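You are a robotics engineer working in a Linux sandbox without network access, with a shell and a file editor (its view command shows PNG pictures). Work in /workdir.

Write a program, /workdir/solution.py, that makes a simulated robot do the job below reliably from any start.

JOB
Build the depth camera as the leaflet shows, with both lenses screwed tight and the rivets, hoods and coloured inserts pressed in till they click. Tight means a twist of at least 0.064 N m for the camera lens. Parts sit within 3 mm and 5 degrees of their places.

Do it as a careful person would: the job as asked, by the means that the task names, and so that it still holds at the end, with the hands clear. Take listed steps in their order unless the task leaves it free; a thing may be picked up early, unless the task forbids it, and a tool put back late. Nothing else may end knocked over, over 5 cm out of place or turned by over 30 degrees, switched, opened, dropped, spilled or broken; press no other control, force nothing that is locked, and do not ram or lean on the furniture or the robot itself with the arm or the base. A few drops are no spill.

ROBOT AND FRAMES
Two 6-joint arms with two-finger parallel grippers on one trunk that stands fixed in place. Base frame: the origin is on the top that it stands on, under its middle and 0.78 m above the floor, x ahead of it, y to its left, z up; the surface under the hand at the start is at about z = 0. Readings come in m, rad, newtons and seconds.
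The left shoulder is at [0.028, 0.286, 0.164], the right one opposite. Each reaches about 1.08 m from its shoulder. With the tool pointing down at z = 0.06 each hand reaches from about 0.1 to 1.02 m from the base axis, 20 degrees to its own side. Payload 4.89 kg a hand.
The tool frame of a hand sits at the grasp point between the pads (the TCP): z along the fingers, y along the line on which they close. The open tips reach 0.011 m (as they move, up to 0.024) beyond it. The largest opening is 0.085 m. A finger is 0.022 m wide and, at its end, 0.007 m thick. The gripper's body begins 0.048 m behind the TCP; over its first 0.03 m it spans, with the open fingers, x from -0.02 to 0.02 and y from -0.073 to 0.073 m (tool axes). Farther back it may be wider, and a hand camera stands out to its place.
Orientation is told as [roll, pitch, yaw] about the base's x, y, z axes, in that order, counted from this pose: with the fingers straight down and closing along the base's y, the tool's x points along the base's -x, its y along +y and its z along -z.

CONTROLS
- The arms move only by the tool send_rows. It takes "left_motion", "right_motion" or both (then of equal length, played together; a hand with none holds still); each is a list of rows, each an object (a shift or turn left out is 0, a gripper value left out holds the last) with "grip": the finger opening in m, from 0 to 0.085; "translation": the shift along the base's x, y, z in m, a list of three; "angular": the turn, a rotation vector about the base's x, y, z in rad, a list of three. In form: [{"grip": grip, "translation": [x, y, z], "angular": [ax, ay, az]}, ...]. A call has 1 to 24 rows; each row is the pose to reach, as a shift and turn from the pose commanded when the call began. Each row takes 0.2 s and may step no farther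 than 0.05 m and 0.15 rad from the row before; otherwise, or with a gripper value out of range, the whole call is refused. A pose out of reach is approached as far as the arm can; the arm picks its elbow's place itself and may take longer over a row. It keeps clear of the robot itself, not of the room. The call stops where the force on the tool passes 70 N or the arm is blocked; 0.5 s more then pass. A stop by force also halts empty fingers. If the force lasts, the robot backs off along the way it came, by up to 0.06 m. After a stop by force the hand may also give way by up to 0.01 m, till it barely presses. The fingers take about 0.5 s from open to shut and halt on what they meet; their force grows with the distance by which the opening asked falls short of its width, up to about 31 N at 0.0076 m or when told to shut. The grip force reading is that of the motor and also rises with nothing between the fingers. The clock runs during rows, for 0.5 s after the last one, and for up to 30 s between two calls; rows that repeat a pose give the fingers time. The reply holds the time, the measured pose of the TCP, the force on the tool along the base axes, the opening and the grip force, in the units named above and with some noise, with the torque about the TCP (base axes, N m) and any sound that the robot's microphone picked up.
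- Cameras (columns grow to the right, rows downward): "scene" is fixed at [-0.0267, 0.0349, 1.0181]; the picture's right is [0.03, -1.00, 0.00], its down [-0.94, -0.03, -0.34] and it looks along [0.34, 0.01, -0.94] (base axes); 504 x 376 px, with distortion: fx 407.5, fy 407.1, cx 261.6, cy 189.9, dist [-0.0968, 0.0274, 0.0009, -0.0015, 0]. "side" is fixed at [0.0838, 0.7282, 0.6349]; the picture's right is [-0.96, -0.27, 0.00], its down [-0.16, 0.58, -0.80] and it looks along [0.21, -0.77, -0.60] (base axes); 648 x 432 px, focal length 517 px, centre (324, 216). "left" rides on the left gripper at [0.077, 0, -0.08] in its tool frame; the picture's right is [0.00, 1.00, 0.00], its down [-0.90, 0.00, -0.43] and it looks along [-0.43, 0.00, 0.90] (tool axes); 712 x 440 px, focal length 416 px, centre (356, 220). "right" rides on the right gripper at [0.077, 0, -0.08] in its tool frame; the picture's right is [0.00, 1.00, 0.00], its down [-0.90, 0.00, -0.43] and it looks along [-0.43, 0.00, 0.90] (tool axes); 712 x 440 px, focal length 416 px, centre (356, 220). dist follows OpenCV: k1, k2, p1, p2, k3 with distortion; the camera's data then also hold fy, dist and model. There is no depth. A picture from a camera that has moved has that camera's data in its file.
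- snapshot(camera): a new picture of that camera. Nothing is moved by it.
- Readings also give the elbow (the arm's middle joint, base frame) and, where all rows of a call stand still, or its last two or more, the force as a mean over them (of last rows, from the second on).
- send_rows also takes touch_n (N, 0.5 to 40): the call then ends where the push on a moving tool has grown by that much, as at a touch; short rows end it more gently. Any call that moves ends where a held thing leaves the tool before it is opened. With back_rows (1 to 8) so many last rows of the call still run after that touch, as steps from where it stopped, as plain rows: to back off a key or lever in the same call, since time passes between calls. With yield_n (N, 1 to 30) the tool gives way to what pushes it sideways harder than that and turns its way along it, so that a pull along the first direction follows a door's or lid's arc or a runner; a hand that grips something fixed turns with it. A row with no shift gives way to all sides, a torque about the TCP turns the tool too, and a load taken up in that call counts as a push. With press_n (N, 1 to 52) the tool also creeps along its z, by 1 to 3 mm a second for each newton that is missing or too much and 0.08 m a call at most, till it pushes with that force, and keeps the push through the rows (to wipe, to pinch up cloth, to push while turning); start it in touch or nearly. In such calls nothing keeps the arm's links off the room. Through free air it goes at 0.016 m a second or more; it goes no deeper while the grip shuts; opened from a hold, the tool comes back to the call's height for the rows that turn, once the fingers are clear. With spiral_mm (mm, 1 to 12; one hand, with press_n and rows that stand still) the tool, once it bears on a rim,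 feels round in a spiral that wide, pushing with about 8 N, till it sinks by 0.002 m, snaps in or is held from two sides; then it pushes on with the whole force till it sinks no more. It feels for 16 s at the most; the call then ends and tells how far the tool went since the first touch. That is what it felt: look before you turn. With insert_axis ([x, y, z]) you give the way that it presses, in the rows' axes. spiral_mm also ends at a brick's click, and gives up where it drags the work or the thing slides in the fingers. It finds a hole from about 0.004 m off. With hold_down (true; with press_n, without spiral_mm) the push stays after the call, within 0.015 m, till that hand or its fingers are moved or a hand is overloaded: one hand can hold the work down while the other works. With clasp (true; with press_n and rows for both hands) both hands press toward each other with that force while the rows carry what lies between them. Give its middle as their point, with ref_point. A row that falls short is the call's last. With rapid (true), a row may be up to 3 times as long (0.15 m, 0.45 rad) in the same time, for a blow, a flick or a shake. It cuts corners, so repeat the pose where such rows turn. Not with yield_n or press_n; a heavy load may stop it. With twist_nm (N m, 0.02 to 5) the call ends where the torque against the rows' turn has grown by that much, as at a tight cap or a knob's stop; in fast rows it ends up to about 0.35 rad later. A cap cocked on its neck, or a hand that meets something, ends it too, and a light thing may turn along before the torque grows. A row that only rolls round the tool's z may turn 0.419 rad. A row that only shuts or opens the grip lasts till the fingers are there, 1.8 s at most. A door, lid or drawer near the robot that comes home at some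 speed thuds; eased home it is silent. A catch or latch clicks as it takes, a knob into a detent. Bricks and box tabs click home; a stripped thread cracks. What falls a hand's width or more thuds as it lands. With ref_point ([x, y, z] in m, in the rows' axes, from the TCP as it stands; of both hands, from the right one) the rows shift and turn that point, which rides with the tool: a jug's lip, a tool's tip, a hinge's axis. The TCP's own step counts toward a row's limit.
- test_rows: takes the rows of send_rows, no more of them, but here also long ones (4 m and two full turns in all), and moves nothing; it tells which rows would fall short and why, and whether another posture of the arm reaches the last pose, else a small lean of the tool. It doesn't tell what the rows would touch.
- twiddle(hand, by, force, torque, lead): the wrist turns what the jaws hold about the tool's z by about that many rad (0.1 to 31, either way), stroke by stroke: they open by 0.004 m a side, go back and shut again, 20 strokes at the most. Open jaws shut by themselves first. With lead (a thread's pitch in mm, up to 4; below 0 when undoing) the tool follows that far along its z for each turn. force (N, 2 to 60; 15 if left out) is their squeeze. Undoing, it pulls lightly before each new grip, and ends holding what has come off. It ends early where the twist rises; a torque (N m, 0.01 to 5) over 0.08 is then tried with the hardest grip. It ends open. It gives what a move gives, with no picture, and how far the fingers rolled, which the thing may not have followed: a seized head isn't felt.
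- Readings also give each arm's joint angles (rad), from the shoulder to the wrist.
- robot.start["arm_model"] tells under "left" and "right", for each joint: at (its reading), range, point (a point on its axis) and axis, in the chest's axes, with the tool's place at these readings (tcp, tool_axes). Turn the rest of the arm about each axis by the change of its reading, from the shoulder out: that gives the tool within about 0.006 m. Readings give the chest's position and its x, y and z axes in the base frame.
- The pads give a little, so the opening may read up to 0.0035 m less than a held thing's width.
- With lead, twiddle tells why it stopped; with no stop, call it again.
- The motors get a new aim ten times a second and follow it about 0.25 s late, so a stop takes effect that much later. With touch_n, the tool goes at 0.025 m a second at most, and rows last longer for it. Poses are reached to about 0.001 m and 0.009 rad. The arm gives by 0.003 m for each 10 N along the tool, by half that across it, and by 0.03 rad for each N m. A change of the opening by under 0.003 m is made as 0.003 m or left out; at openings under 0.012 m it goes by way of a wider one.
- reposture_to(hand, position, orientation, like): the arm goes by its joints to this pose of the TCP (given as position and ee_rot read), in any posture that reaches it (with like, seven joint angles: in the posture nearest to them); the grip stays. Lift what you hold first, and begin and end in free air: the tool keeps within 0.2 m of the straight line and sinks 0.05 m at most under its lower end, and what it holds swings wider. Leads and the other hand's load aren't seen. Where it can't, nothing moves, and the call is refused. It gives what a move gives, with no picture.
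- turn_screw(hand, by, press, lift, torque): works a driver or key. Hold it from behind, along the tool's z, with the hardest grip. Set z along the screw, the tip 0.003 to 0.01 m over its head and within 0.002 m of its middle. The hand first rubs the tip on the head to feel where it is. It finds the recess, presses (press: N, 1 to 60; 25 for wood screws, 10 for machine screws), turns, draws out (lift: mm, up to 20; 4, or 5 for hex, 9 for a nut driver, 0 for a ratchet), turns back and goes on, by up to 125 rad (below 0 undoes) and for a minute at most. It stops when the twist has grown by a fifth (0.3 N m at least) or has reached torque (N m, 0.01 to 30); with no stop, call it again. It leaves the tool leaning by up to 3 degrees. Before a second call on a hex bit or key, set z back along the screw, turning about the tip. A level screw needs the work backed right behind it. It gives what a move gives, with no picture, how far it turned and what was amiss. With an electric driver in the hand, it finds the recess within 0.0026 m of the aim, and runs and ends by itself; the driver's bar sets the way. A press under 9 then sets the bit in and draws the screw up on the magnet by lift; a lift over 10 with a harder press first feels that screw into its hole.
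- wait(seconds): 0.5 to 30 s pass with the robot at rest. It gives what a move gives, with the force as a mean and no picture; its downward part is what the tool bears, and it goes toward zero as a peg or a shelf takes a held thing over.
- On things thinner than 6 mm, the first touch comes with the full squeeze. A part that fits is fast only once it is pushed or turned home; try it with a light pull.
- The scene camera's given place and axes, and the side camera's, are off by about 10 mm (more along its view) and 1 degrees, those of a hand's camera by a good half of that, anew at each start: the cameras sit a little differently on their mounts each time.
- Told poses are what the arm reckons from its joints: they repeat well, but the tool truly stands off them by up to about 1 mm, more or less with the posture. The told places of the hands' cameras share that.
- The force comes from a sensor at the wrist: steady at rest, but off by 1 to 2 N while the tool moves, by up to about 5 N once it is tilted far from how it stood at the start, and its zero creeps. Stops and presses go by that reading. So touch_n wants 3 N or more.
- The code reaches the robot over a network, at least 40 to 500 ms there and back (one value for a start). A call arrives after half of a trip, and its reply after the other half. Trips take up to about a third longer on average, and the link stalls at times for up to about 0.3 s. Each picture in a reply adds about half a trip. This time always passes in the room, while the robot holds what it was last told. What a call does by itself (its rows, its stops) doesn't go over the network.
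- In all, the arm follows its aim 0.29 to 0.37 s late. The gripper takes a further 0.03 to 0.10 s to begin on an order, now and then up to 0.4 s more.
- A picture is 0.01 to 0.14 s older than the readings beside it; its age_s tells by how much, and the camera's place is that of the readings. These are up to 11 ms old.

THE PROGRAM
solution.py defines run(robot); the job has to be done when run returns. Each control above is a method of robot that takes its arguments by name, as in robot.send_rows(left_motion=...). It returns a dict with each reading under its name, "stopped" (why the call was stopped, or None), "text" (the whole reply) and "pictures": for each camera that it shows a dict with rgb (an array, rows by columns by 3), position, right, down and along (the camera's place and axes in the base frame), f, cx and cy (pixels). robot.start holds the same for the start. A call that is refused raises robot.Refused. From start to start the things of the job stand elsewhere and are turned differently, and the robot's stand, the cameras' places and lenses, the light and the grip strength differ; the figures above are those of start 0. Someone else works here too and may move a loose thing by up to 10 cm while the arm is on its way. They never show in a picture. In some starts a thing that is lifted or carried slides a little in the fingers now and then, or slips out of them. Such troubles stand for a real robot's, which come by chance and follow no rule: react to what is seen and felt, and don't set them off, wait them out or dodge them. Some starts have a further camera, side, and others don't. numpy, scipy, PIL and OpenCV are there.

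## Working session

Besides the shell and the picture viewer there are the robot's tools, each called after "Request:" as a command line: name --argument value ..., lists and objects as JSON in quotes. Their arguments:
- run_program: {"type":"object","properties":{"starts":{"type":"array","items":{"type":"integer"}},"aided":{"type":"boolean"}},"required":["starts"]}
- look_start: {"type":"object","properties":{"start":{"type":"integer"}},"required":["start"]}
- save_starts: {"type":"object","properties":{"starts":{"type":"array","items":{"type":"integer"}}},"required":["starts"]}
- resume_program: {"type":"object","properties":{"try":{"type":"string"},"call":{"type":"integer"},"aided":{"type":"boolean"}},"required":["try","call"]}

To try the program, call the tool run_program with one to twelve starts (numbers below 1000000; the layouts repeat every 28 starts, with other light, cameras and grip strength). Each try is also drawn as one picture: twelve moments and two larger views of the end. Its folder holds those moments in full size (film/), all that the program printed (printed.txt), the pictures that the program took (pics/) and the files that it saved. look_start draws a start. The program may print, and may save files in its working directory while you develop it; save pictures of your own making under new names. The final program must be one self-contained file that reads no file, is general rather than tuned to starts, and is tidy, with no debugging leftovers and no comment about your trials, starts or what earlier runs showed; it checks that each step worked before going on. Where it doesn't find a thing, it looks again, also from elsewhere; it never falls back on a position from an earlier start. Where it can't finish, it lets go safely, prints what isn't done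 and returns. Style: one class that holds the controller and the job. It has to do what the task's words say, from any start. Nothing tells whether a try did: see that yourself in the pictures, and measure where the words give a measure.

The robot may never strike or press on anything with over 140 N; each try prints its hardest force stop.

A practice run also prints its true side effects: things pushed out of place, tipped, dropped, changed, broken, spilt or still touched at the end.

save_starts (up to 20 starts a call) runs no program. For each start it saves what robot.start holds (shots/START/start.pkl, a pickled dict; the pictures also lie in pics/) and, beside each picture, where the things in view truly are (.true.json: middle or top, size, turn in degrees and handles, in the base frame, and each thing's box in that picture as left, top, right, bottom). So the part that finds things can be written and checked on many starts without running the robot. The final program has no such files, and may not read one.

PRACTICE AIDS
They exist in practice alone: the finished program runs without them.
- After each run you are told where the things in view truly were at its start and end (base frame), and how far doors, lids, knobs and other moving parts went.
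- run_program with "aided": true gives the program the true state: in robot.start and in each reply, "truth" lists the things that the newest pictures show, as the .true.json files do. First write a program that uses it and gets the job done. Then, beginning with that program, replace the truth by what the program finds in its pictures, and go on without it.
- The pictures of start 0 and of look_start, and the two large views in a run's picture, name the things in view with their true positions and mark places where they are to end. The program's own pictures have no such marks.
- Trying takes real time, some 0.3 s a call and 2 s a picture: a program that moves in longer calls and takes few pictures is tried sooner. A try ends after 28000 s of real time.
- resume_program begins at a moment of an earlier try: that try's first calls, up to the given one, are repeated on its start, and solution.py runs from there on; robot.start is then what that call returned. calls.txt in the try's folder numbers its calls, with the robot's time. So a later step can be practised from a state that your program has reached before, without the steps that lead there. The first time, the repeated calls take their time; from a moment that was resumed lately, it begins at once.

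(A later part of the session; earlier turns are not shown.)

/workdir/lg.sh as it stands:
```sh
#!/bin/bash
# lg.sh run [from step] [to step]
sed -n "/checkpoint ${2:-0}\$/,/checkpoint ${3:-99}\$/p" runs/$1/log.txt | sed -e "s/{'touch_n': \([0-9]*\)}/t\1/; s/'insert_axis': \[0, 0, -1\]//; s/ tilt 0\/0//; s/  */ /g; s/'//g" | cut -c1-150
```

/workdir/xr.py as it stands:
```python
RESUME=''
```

Request:
run_program --starts '[1,2,3,5]' --aided true

```text
start 1: the program ran to its end; ended at 1261 s after 664 calls; force stops 0; side effects: none; picture: runs/031_start1/film.png
truly, at the start (base frame, m): camera back middle [0.154, 0.029, 0.026], turned -112.0 degrees; circuit board middle [0.382, 0.002, 0.018], turned -90.0 degrees; image sensor middle [0.392, 0.129, 0.015], turned 160.0 degrees; image sensor middle [0.297, 0.008, 0.015], turned -114.0 degrees; dot projector middle [0.163, -0.1, 0.015], turned 82.0 degrees; heat sink middle [0.3, -0.085, 0.015], turned 61.0 degrees; camera cover middle [0.384, -0.21, 0.023], turned 91.0 degrees; push rivet middle [0.187, -0.259, 0.019], turned -17.0 degrees; camera lens middle [0.171, -0.323, 0.021], turned -63.0 degrees; lens hood middle [0.291, 0.194, 0.023], turned 88.0 degrees; push rivet middle [0.121, -0.173, 0.008], turned 31.0 degrees; camera lens middle [0.398, -0.353, 0.021], turned 75.0 degrees; lens hood middle [0.423, -0.449, 0.02], turned -96.0 degrees; projector window middle [0.179, 0.207, 0.014], turned 142.0 degrees; camera leaflet middle [0.525, 0.075, 0.133], turned -90.0 degrees; letter r middle [0.591, -0.404, 0.072], turned -101.0 degrees
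truly, at the end (base frame, m): camera back middle [0.203, 0.045, 0.027], turned -90.0 degrees; circuit board middle [0.203, 0.045, 0.031], turned -90.0 degrees; image sensor middle [0.202, 0.097, 0.039], turned 90.0 degrees; image sensor middle [0.203, -0.007, 0.039], turned 1.0 degrees; dot projector middle [0.203, 0.061, 0.039], turned 172.0 degrees; heat sink middle [0.203, 0.029, 0.039], turned -90.0 degrees; camera cover middle [0.265, 0.057, 0.023], turned -88.0 degrees; push rivet middle [0.187, -0.259, 0.019], turned -17.0 degrees; camera lens middle [0.171, -0.323, 0.021], turned -63.0 degrees; lens hood middle [0.362, 0.141, 0.023], turned 71.0 degrees; push rivet middle [0.121, -0.173, 0.008], turned 31.0 degrees; camera lens middle [0.398, -0.353, 0.021], turned 75.0 degrees; lens hood middle [0.423, -0.449, 0.02], turned -97.0 degrees; projector window middle [0.179, 0.207, 0.014], turned 142.0 degrees; status lens middle [0.345, -0.414, 0.012], turned 24.0 degrees
Setback: the camera cover is not in the fingers
Setback: no good grip on the camera cover
Setback: no good grip on the camera cover
Setback: no good grip on the camera cover
Not done: camera cover, push rivet, push rivet, projector window, status lens, camera lens, camera lens, lens hood, lens hood
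calls 664 t 1261.4 cpu 220

start 2: the program ran to its end; ended at 1589 s after 864 calls; force stops 0; side effects: none; picture: runs/031_start2/film.png
truly, at the start (base frame, m): camera back middle [0.245, -0.026, 0.026], turned 0.0 degrees; circuit board middle [0.432, 0.002, 0.018], turned -90.0 degrees; image sensor middle [0.219, -0.092, 0.015], turned 28.0 degrees; image sensor middle [0.421, 0.193, 0.015], turned 162.0 degrees; dot projector middle [0.375, 0.209, 0.015], turned 129.0 degrees; heat sink middle [0.263, 0.041, 0.015], turned -97.0 degrees; camera cover middle [0.455, -0.269, 0.023], turned 68.0 degrees; push rivet middle [0.316, -0.364, 0.019], turned -79.0 degrees; camera lens middle [0.374, -0.107, 0.021], turned -124.0 degrees; lens hood middle [0.229, 0.223, 0.021], turned -178.0 degrees; push rivet middle [0.253, -0.089, 0.019], turned -154.0 degrees; camera lens middle [0.377, -0.406, 0.021], turned 61.0 degrees; lens hood middle [0.342, -0.279, 0.023], turned -21.0 degrees; projector window middle [0.22, 0.042, 0.014], turned 156.0 degrees; status lens middle [0.511, -0.42, 0.008], turned 106.0 degrees; capital letter s middle [0.692, -0.418, 0.072], turned -105.0 degrees
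truly, at the end (base frame, m): camera back middle [0.342, 0.045, 0.027], turned 89.0 degrees; circuit board middle [0.342, 0.045, 0.031], turned 90.0 degrees; image sensor middle [0.342, -0.007, 0.039], turned -90.0 degrees; image sensor middle [0.343, 0.097, 0.039], turned -90.0 degrees; dot projector middle [0.342, 0.029, 0.039], turned -142.0 degrees; heat sink middle [0.342, 0.061, 0.039], turned -91.0 degrees; camera cover middle [0.342, 0.045, 0.041], turned 89.0 degrees; push rivet middle [0.343, 0.131, 0.053], turned -101.0 degrees; camera lens middle [0.343, 0.097, 0.065], turned -27.0 degrees; lens hood middle [0.343, 0.097, 0.07], turned -15.0 degrees; push rivet middle [0.341, -0.041, 0.053], turned -27.0 degrees; camera lens middle [0.341, -0.007, 0.065], turned 163.0 degrees; lens hood middle [0.341, -0.007, 0.07], turned -112.0 degrees; projector window middle [0.342, 0.029, 0.057], turned -115.0 degrees; status lens middle [0.342, 0.061, 0.057], turned -91.0 degrees
Setback: the image sensor is not where it was
The depth camera is built.
calls 864 t 1588.5 cpu 166

start 3: the program ran to its end; ended at 1782 s after 824 calls; force stops 0; side effects: none; picture: runs/031_start3/film.png
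truly, at the start (base frame, m): camera back middle [0.282, -0.118, 0.027], turned -90.0 degrees; circuit board middle [0.432, 0.002, 0.018], turned -90.0 degrees; image sensor middle [0.335, -0.009, 0.015], turned 93.0 degrees; image sensor middle [0.236, 0.046, 0.015], turned 63.0 degrees; dot projector middle [0.338, -0.236, 0.015], turned -166.0 degrees; heat sink middle [0.225, 0.172, 0.015], turned 164.0 degrees; camera cover middle [0.432, -0.243, 0.023], turned -90.0 degrees; push rivet middle [0.221, -0.058, 0.019], turned 72.0 degrees; camera lens middle [0.277, -0.255, 0.021], turned 153.0 degrees; lens hood middle [0.332, 0.104, 0.023], turned -99.0 degrees; push rivet middle [0.348, -0.307, 0.019], turned 180.0 degrees; camera lens middle [0.287, -0.445, 0.021], turned -81.0 degrees; lens hood middle [0.344, -0.411, 0.023], turned -26.0 degrees; projector window middle [0.446, 0.226, 0.009], turned 10.0 degrees; status lens middle [0.365, -0.363, 0.012], turned 22.0 degrees; camera leaflet middle [0.575, 0.075, 0.133], turned -90.0 degrees
truly, at the end (base frame, m): camera back middle [0.273, -0.093, 0.027], turned 91.0 degrees; circuit board middle [0.273, -0.092, 0.031], turned 91.0 degrees; image sensor middle [0.273, -0.04, 0.039], turned 0.0 degrees; image sensor middle [0.274, -0.145, 0.039], turned 0.0 degrees; dot projector middle [0.273, -0.108, 0.039], turned 105.0 degrees; heat sink middle [0.273, -0.076, 0.039], turned 90.0 degrees; camera cover middle [0.274, -0.092, 0.041], turned 90.0 degrees; push rivet middle [0.274, -0.179, 0.053], turned -56.0 degrees; camera lens middle [0.273, -0.04, 0.065], turned 73.0 degrees; lens hood middle [0.273, -0.04, 0.07], turned 170.0 degrees; push rivet middle [0.273, -0.007, 0.053], turned -179.0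 degrees; camera lens middle [0.274, -0.144, 0.065], turned 28.0 degrees; lens hood middle [0.274, -0.144, 0.07], turned -116.0 degrees; projector window middle [0.274, -0.108, 0.057], turned 174.0 degrees; status lens middle [0.274, -0.076, 0.057], turned 170.0 degrees
The depth camera is built.
calls 824 t 1781.8 cpu 147

start 5: the program ran to its end; ended at 1433 s after 695 calls; force stops 0; side effects: none; picture: runs/031_start5/film.png
truly, at the start (base frame, m): camera back middle [0.215, 0.197, 0.026], turned 0.0 degrees; circuit board middle [0.382, 0.202, 0.018], turned -90.0 degrees; image sensor middle [0.31, 0.26, 0.015], turned -52.0 degrees; image sensor middle [0.156, 0.279, 0.013], turned -155.0 degrees; dot projector middle [0.263, 0.072, 0.015], turned -161.0 degrees; heat sink middle [0.322, 0.337, 0.015], turned -174.0 degrees; camera cover middle [0.36, -0.179, 0.023], turned 95.0 degrees; push rivet middle [0.113, -0.024, 0.008], turned 5.0 degrees; camera lens middle [0.171, -0.111, 0.021], turned 158.0 degrees; lens hood middle [0.211, 0.372, 0.023], turned 140.0 degrees; push rivet middle [0.11, 0.016, 0.008], turned 1.0 degrees; camera lens middle [0.223, -0.079, 0.021], turned 79.0 degrees; lens hood middle [0.265, 0.123, 0.023], turned -116.0 degrees; projector window middle [0.314, 0.077, 0.014], turned 164.0 degrees; status lens middle [0.25, 0.004, 0.012], turned -89.0 degrees; letter m middle [0.511, 0.012, 0.03], turned -98.0 degrees
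truly, at the end (base frame, m): camera back middle [0.202, 0.135, 0.027], turned 90.0 degrees; circuit board middle [0.203, 0.134, 0.031], turned 90.0 degrees; image sensor middle [0.203, 0.083, 0.039], turned 0.0 degrees; image sensor middle [0.155, 0.279, 0.013], turned -157.0 degrees; dot projector middle [0.263, 0.072, 0.015], turned -161.0 degrees; heat sink middle [0.322, 0.337, 0.015], turned -174.0 degrees; camera cover middle [0.36, -0.179, 0.023], turned 95.0 degrees; push rivet middle [0.113, -0.024, 0.008], turned 5.0 degrees; camera lens middle [0.171, -0.111, 0.021], turned 158.0 degrees; lens hood middle [0.242, 0.341, 0.023], turned -36.0 degrees; push rivet middle [0.11, 0.016, 0.008], turned 1.0 degrees; camera lens middle [0.223, -0.079, 0.021], turned 79.0 degrees; lens hood middle [0.265, 0.123, 0.023], turned -116.0 degrees; projector window middle [0.314, 0.077, 0.014], turned 164.0 degrees; status lens middle [0.25, 0.004, 0.012], turned -89.0 degrees
Setback: the camera back is not in the fingers
Setback: no good grip on the image sensor
Setback: no good grip on the image sensor
Setback: no good grip on the image sensor
Setback: no good grip on the image sensor
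Not done: image sensor, dot projector, heat sink, camera cover, push rivet, push rivet, projector window, status lens, camera lens, camera lens, lens hood, lens hood
calls 695 t 1433.1 cpu 199
```

```bash
cd /workdir; grep mount runs/031*/log.txt | cut -c6-120; ./lg.sh 031_start3 12 14 | grep -v host | cut -c1-110; ./lg.sh 031_start1 6 | head -24; ./lg.sh 031_start5 3 | head -14
```

```text
031_start1/log.txt:18 35   mount l [-1.5 -0.7  2.4] [0.3 0.5 0.3] share 0.78 err[-0.6  0.  -0. ] tilt 0/0
031_start1/log.txt:29 60   mount r [ -5.2 -10.2  -2.4] [-0.3  0.2  0.4] share 0.78 err[-0.3 -0.3 -0. ] tilt 0/0
031_start2/log.txt:19 36   mount l [ 1.6 -3.3 -6.9] [ 0.  -0.2  0. ] share 0.81 err[-0.  -0.3  0. ] tilt 0/0
031_start2/log.txt:31 63   mount r [ -6.8  -1.2 -13.8] [-0.6  0.4  0.1] share 0.77 err[0.3 0.1 0. ] tilt 0/0
031_start2/log.txt:611 1142      cmd r {'press_n': 5, 'twist_nm': 0.045} [341.1  -8.1  92. ] F [1.1 0.8 0.5] Mz -0.
031_start2/log.txt:705 1332      cmd r {'press_n': 5, 'twist_nm': 0.045} [341.5  96.3  92.9] F [1.8 0.8 0.7] Mz -0.
031_start2/log.txt:744 1393      cmd r {'press_n': 5, 'twist_nm': 0.045} [342.1  96.5  92.5] F [1.3 1.1 1.6] Mz -0.
031_start3/log.txt:19 43   mount l [-10.8   3.7  -4.5] [-0.2 -0.3  0. ] share 0.84 err[-0.1 -0.2  0. ] tilt 0/0
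031_start3/log.txt:31 73   mount r [-0.4 -1.5 -3.1] [0.7 0.7 0.7] share 0.77 err[0.9 0.  0. ] tilt 0/0
031_start3/log.txt:596 1296      cmd r {'press_n': 5, 'twist_nm': 0.045} [ 274.4 -145.6   92.1] F [ 0.1 -2.2  2.1] 
031_start3/log.txt:632 1354      cmd r {'press_n': 5, 'twist_nm': 0.045} [ 274.4 -145.    91.4] F [ 0.4 -1.6  1.5] 
031_start3/log.txt:731 1602      cmd r {'press_n': 5, 'twist_nm': 0.045} [273.1 -40.9  91.9] F [ 0.  -2.6  1.9] Mz 
031_start5/log.txt:19 44   mount l [ 0.9 -4.   4.3] [-0.4 -0.2  0.3] share 0.79 err[ 0.2 -0.6 -0. ] tilt 0/0
031_start5/log.txt:30 70   mount r [ 4.2  4.3 -4.4] [ 1.2 -0.2 -0.2] share 0.78 err[-0.3 -0.3  0. ] tilt 0/0
639 1366 == checkpoint 12
646 1378 inspect r camera lens flat share 0.67 moved [ 1.4 -0.7 0.2] err[ 0.8 -0.2 -0.1]
646 1378 take seat r cost -1.3 lean 0.00 open 28/42
657 1402 hold [-0. 0. -0.2] dip 0.0 after err[ 0.7 -0.3 0.5]
667 1421 cmd r t4 [273.4 -41.7 96.1] F [ 0.5 -1.4 1.7] Mz 0.04 8 ; 
667 1421 release at [0. 0. 3.7] F [ 0.5 -1.4 1.7]
676 1434 confirm share 0.68 [ 0.1 -0.1 3.9] err[ 0.1 0.2 -3.7]
682 1455 cmd r {press_n: 5, twist_nm: 0.045} [273.1 -40.6 94.4] F [ 0. -3.5 4.1] Mz 0.04 
689 1478 cmd r {press_n: 5, twist_nm: 0.045} [273. -40.6 94.3] F [ 0.5 -2.9 4.2] Mz 0.03 
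696 1498 cmd r {press_n: 5, twist_nm: 0.045} [273.2 -40.7 94.2] F [-0.2 -2.9 4.3] Mz 0.0 
700 1515 cmd r {press_n: 5, twist_nm: 0.045} [273.5 -40.8 93.6] F [-0.3 -2.7 3.8] Mz 0.03 
705 1530 cmd r {press_n: 5, twist_nm: 0.045} [273.3 -40.6 93.6] F [ 0.3 -3.2 4.5] Mz 0.04 
715 1556 cmd r {press_n: 5, twist_nm: 0.045} [273.4 -40.5 92.6] F [0.5 1.2 3.9] Mz 0.03 
720 1571 cmd r {press_n: 5, twist_nm: 0.045} [273.1 -40.8 92.8] F [ 0. -3.4 7. ] Mz 0.04 
725 1589 cmd r {press_n: 5, twist_nm: 0.045} [273.1 -40.4 92.6] F [-0.2 -3.3 3.9] Mz 0.05 
731 1602 cmd r {press_n: 5, twist_nm: 0.045} [273.1 -40.9 91.9] F [ 0. -2.6 1.9] Mz -0.03 4 the torque grew by
741 1618 screwed
741 1618 == checkpoint 13
748 1628 inspect r lens hood flat share 0.91 moved [ 1. -0.7 1. ] err[ 0.6 -0.6 0.3]
748 1628 take seat r cost -2.1 lean 0.00 open 36/50
759 1652 hold [-0. 0. 0.5] dip 0.0 after err[ 0.5 -0.2 -0.3]
766 1668 cmd r t4 [ 273.9 -144.9 96.2] F [ 0.1 -2.6 2. ] Mz 0.03 23 ; 
766 1668 release at [-0.2 0.2 1.4] F [ 0.1 -2.6 2. ]
775 1680 confirm share 0.88 [0.2 0. 1.4] err[ 1.1 -0.9 -0.9]
780 1690 cmd r t3 [ 274.4 -145. 112.1] F [ 0.4 -2.5 1.9] Mz 0.03 7 ; 
781 1693 cmd r {press_n: 18} [ 274.9 -144.8 111.6] F [-2.3 -4.8 17.3] Mz 0.02 
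782 1696 cmd r {press_n: 34} [ 275.2 -144.8 110.8] F [-6.7 -7.3 32.7] Mz 0.0 snap
783 1697 cmd r {} [ 274.4 -144.3 134.3] F [ 0.3 -2.6 0.8] Mz 0.01 4 the held thing left the tool; 
783 1697 == checkpoint 14
240 443 == checkpoint 6
247 453 inspect r camera cover flat share 0.81 moved [ 0.3 -0.2 -0.4] err[-0. -0.1 -0.1]
247 453 take seat r cost -0.6 lean 0.00 open 56/70
256 476 DROP r [177.3 57.2 159.3] rows 8 stopped in row 4 (righ since grip 13.4 None
256 476 !! SETBACK 6 the camera cover is not in the fingers
258 479 look for camera cover
272 518 found [264.4 57.2 5.8] z[0.0, -0.0, 1.0] yaw-87.6 err[-0.6 0.1 -0.2] lost []
280 538 inspect l lens hood flat share 0.84 moved [-0.4 -0.6 0.3] err[-0.5 -0.4 0.4]
280 538 take move l cost -0.8 lean 0.00 open 36/50
287 558 cmd l t4 [362.3 140.9 39.4] F [ 0.2 -1. 1.2] Mz 0.02 16 ; 
289 561 set down lens hood [361. 141.3 6. ] z[0.0, -0.0, 1.0] yaw-29.9
296 570 inspect l lens hood flat share 0.89 moved [ 0.6 -0.6 0. ] err[-0.3 -0.3 0. ]
296 570 take move l cost -0.7 lean 0.00 open 36/50
303 588 cmd l t4 [361.9 141.8 39.4] F [ 0.6 -0.8 0.7] Mz 0.02 16 ; 
305 592 set down lens hood [361. 141.3 6. ] z[0.0, 0.0, 1.0] yaw-29.9
312 600 inspect l lens hood flat share 0.89 moved [0.6 0.4 0.2] err[-0.3 -0.3 0.2]
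312 600 take move l cost -0.7 lean 0.00 open 36/50
319 618 cmd l t4 [362.1 140.9 39.5] F [ 0.3 -1. 0.7] Mz 0.01 16 ; 
321 621 set down lens hood [361. 141.3 6. ] z[-0.0, 0.0, 1.0] yaw-29.9
328 630 inspect l lens hood flat share 0.88 moved [ 0.2 -0.5 0.2] err[-0.7 -0.2 0.2]
328 630 take move l cost -0.7 lean 0.00 open 36/50
335 647 cmd l t4 [361.8 140.6 39.6] F [ 0.2 -1. 1.2] Mz 0.02 16 ; 
337 651 set down lens hood [361. 141.3 6. ] z[-0.0, -0.0, 1.0] yaw-30.4
344 660 inspect l lens hood flat share 0.87 moved [ 0.2 -0.8 0.3] err[-0.8 -0.5 0.3]
170 390 == checkpoint 3
179 410 inspect r lens hood flat share 0.72 moved [-0.2 -0.3 -0.2] err[-0.1 -0.4 -0. ]
179 410 take move r cost 2.5 lean 0.00 open 36/50
186 431 cmd r t4 [221.5 341.2 38.5] F [0.4 0.4 1.2] Mz 0.02 17 ; 
188 435 set down lens hood [221.6 340.8 6. ] z[0.0, 0.0, 1.0] yaw-75.1
197 454 inspect l lens hood flat share 0.86 moved [ 0.7 1. -0. ] err[ 0.3 -0.2 -0. ]
197 454 take move l cost 0.2 lean 0.30 open 36/50
204 473 cmd l t4 [222.9 340. 41.4] F [1. 0. 1.3] Mz 0.03 16 ; 
206 476 set down lens hood [221.6 340.8 6. ] z[-0.0, 0.0, 1.0] yaw-90.1
213 485 inspect l lens hood flat share 0.88 moved [ 0.1 0.6 -0. ] err[ 0.7 0.4 -0. ]
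213 485 take move l cost 0.2 lean 0.30 open 36/50
220 505 cmd l t4 [223.2 339.7 42. ] F [0.5 0.1 1.4] Mz 0.03 16 ; 
222 508 set down lens hood [221.6 340.8 6. ] z[-0.0, 0.0, 1.0] yaw-105.1
229 517 inspect l lens hood flat share 0.86 moved [0.4 0.7 0.2] err[-0. 0.5 0.2]
```

View /workdir/runs/031_start3/film.png

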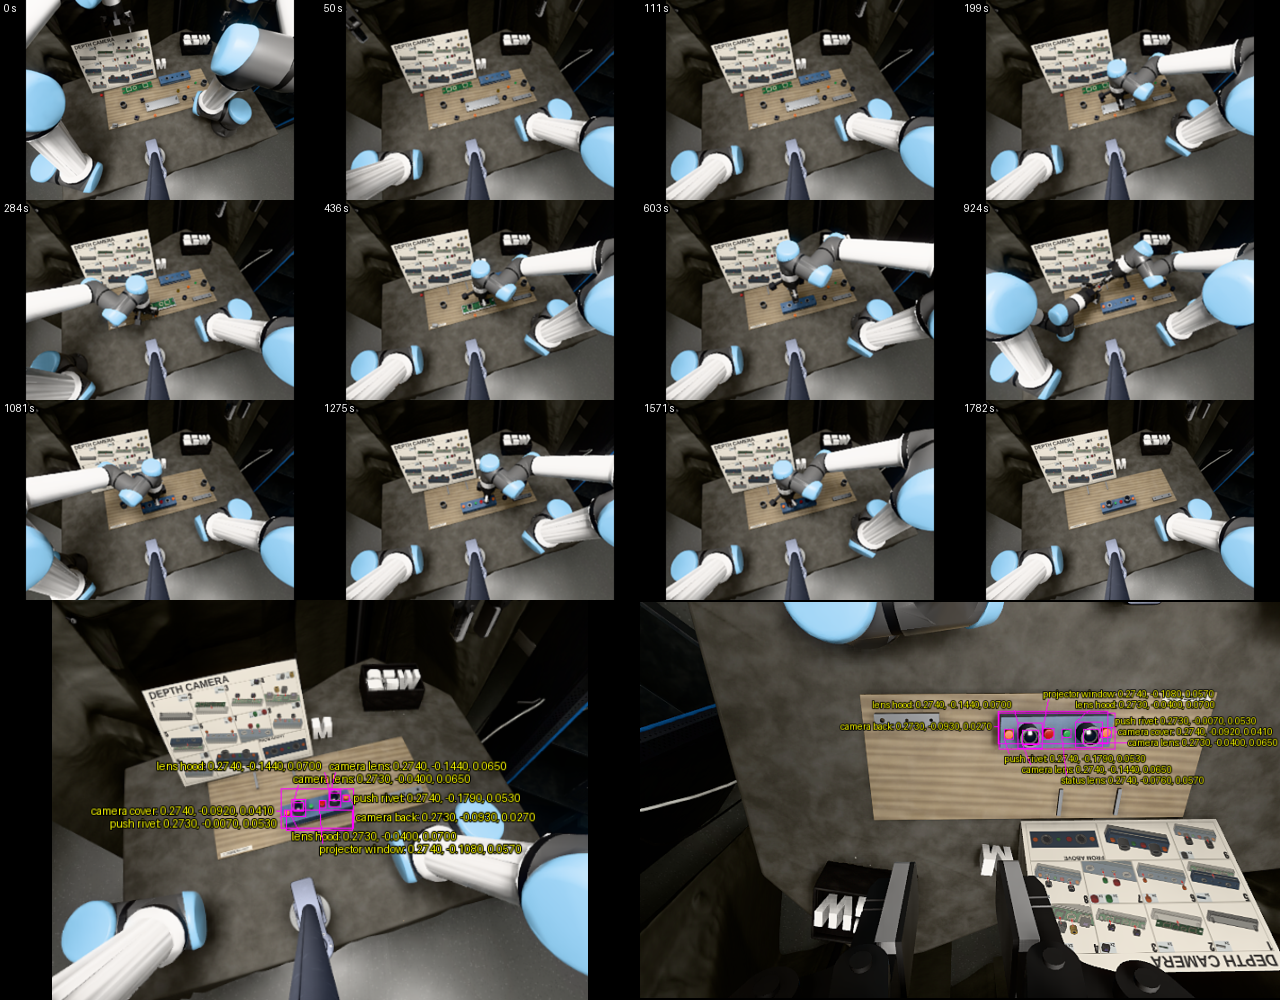

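```bash
cd /workdir && ls && wc -l src/*.py && cat build.py mk.sh lg.sh ed.py
```

```text
an_probe.py
build.py
cal0.py
cal1.py
cal_004.npy
cal_004b.npy
det.py
dev.py
ed.py
geo.py
kin0.py
lg.sh
m1.py
m_class_old.txt
m_class_v1.txt
mk.sh
mont.py
mounts.pkl
names.py
pics
runs
shots
solution.py
src
start0
t.py
t1.py
t2.py
truthtab.py
view
x2.py
x3.py
x4.py
x5.py
x6.py
x7.py
xbase.py
xlib.py
xr.py
  166 src/a_geometry.py
  140 src/b_arm.py
  232 src/c_vision.py
  141 src/d_parts.py
  241 src/e_find.py
  880 src/m_class.py
    4 src/z_run.py
 1804 total
import glob,sys
src=''.join(open(f).read() for f in sorted(glob.glob('/workdir/src/[a-y]_*.py')))
if len(sys.argv)>1: src+='\n\n'+''.join(open('/workdir/'+f).read()+'\n' for f in sys.argv[1:])
else: src+=open('/workdir/src/z_run.py').read()
open('/workdir/solution.py','w').write(src);compile(src,'s','exec');print(len(src.splitlines()),'lines')
#!/bin/bash
# mk.sh [state file under runs/]
echo "RESUME='$1'" > xr.py; python build.py xbase.py xr.py
#!/bin/bash
# lg.sh run [from step] [to step]
sed -n "/checkpoint ${2:-0}\$/,/checkpoint ${3:-99}\$/p" runs/$1/log.txt | sed -e "s/{'touch_n': \([0-9]*\)}/t\1/; s/'insert_axis': \[0, 0, -1\]//; s/ tilt 0\/0//; s/  */ /g; s/'//g" | cut -c1-150
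def edit(f,*pairs):
    s=open(f).read()
    for p in pairs:
        if len(p)==3:
            i=s.index(p[0]);j=s.index(p[1],i);s=s[:i]+p[2]+s[j:];continue
        a,b=p
        assert s.count(a)==1,(f,s.count(a),a)
        s=s.replace(a,b)
    open(f,'w').write(s)
```

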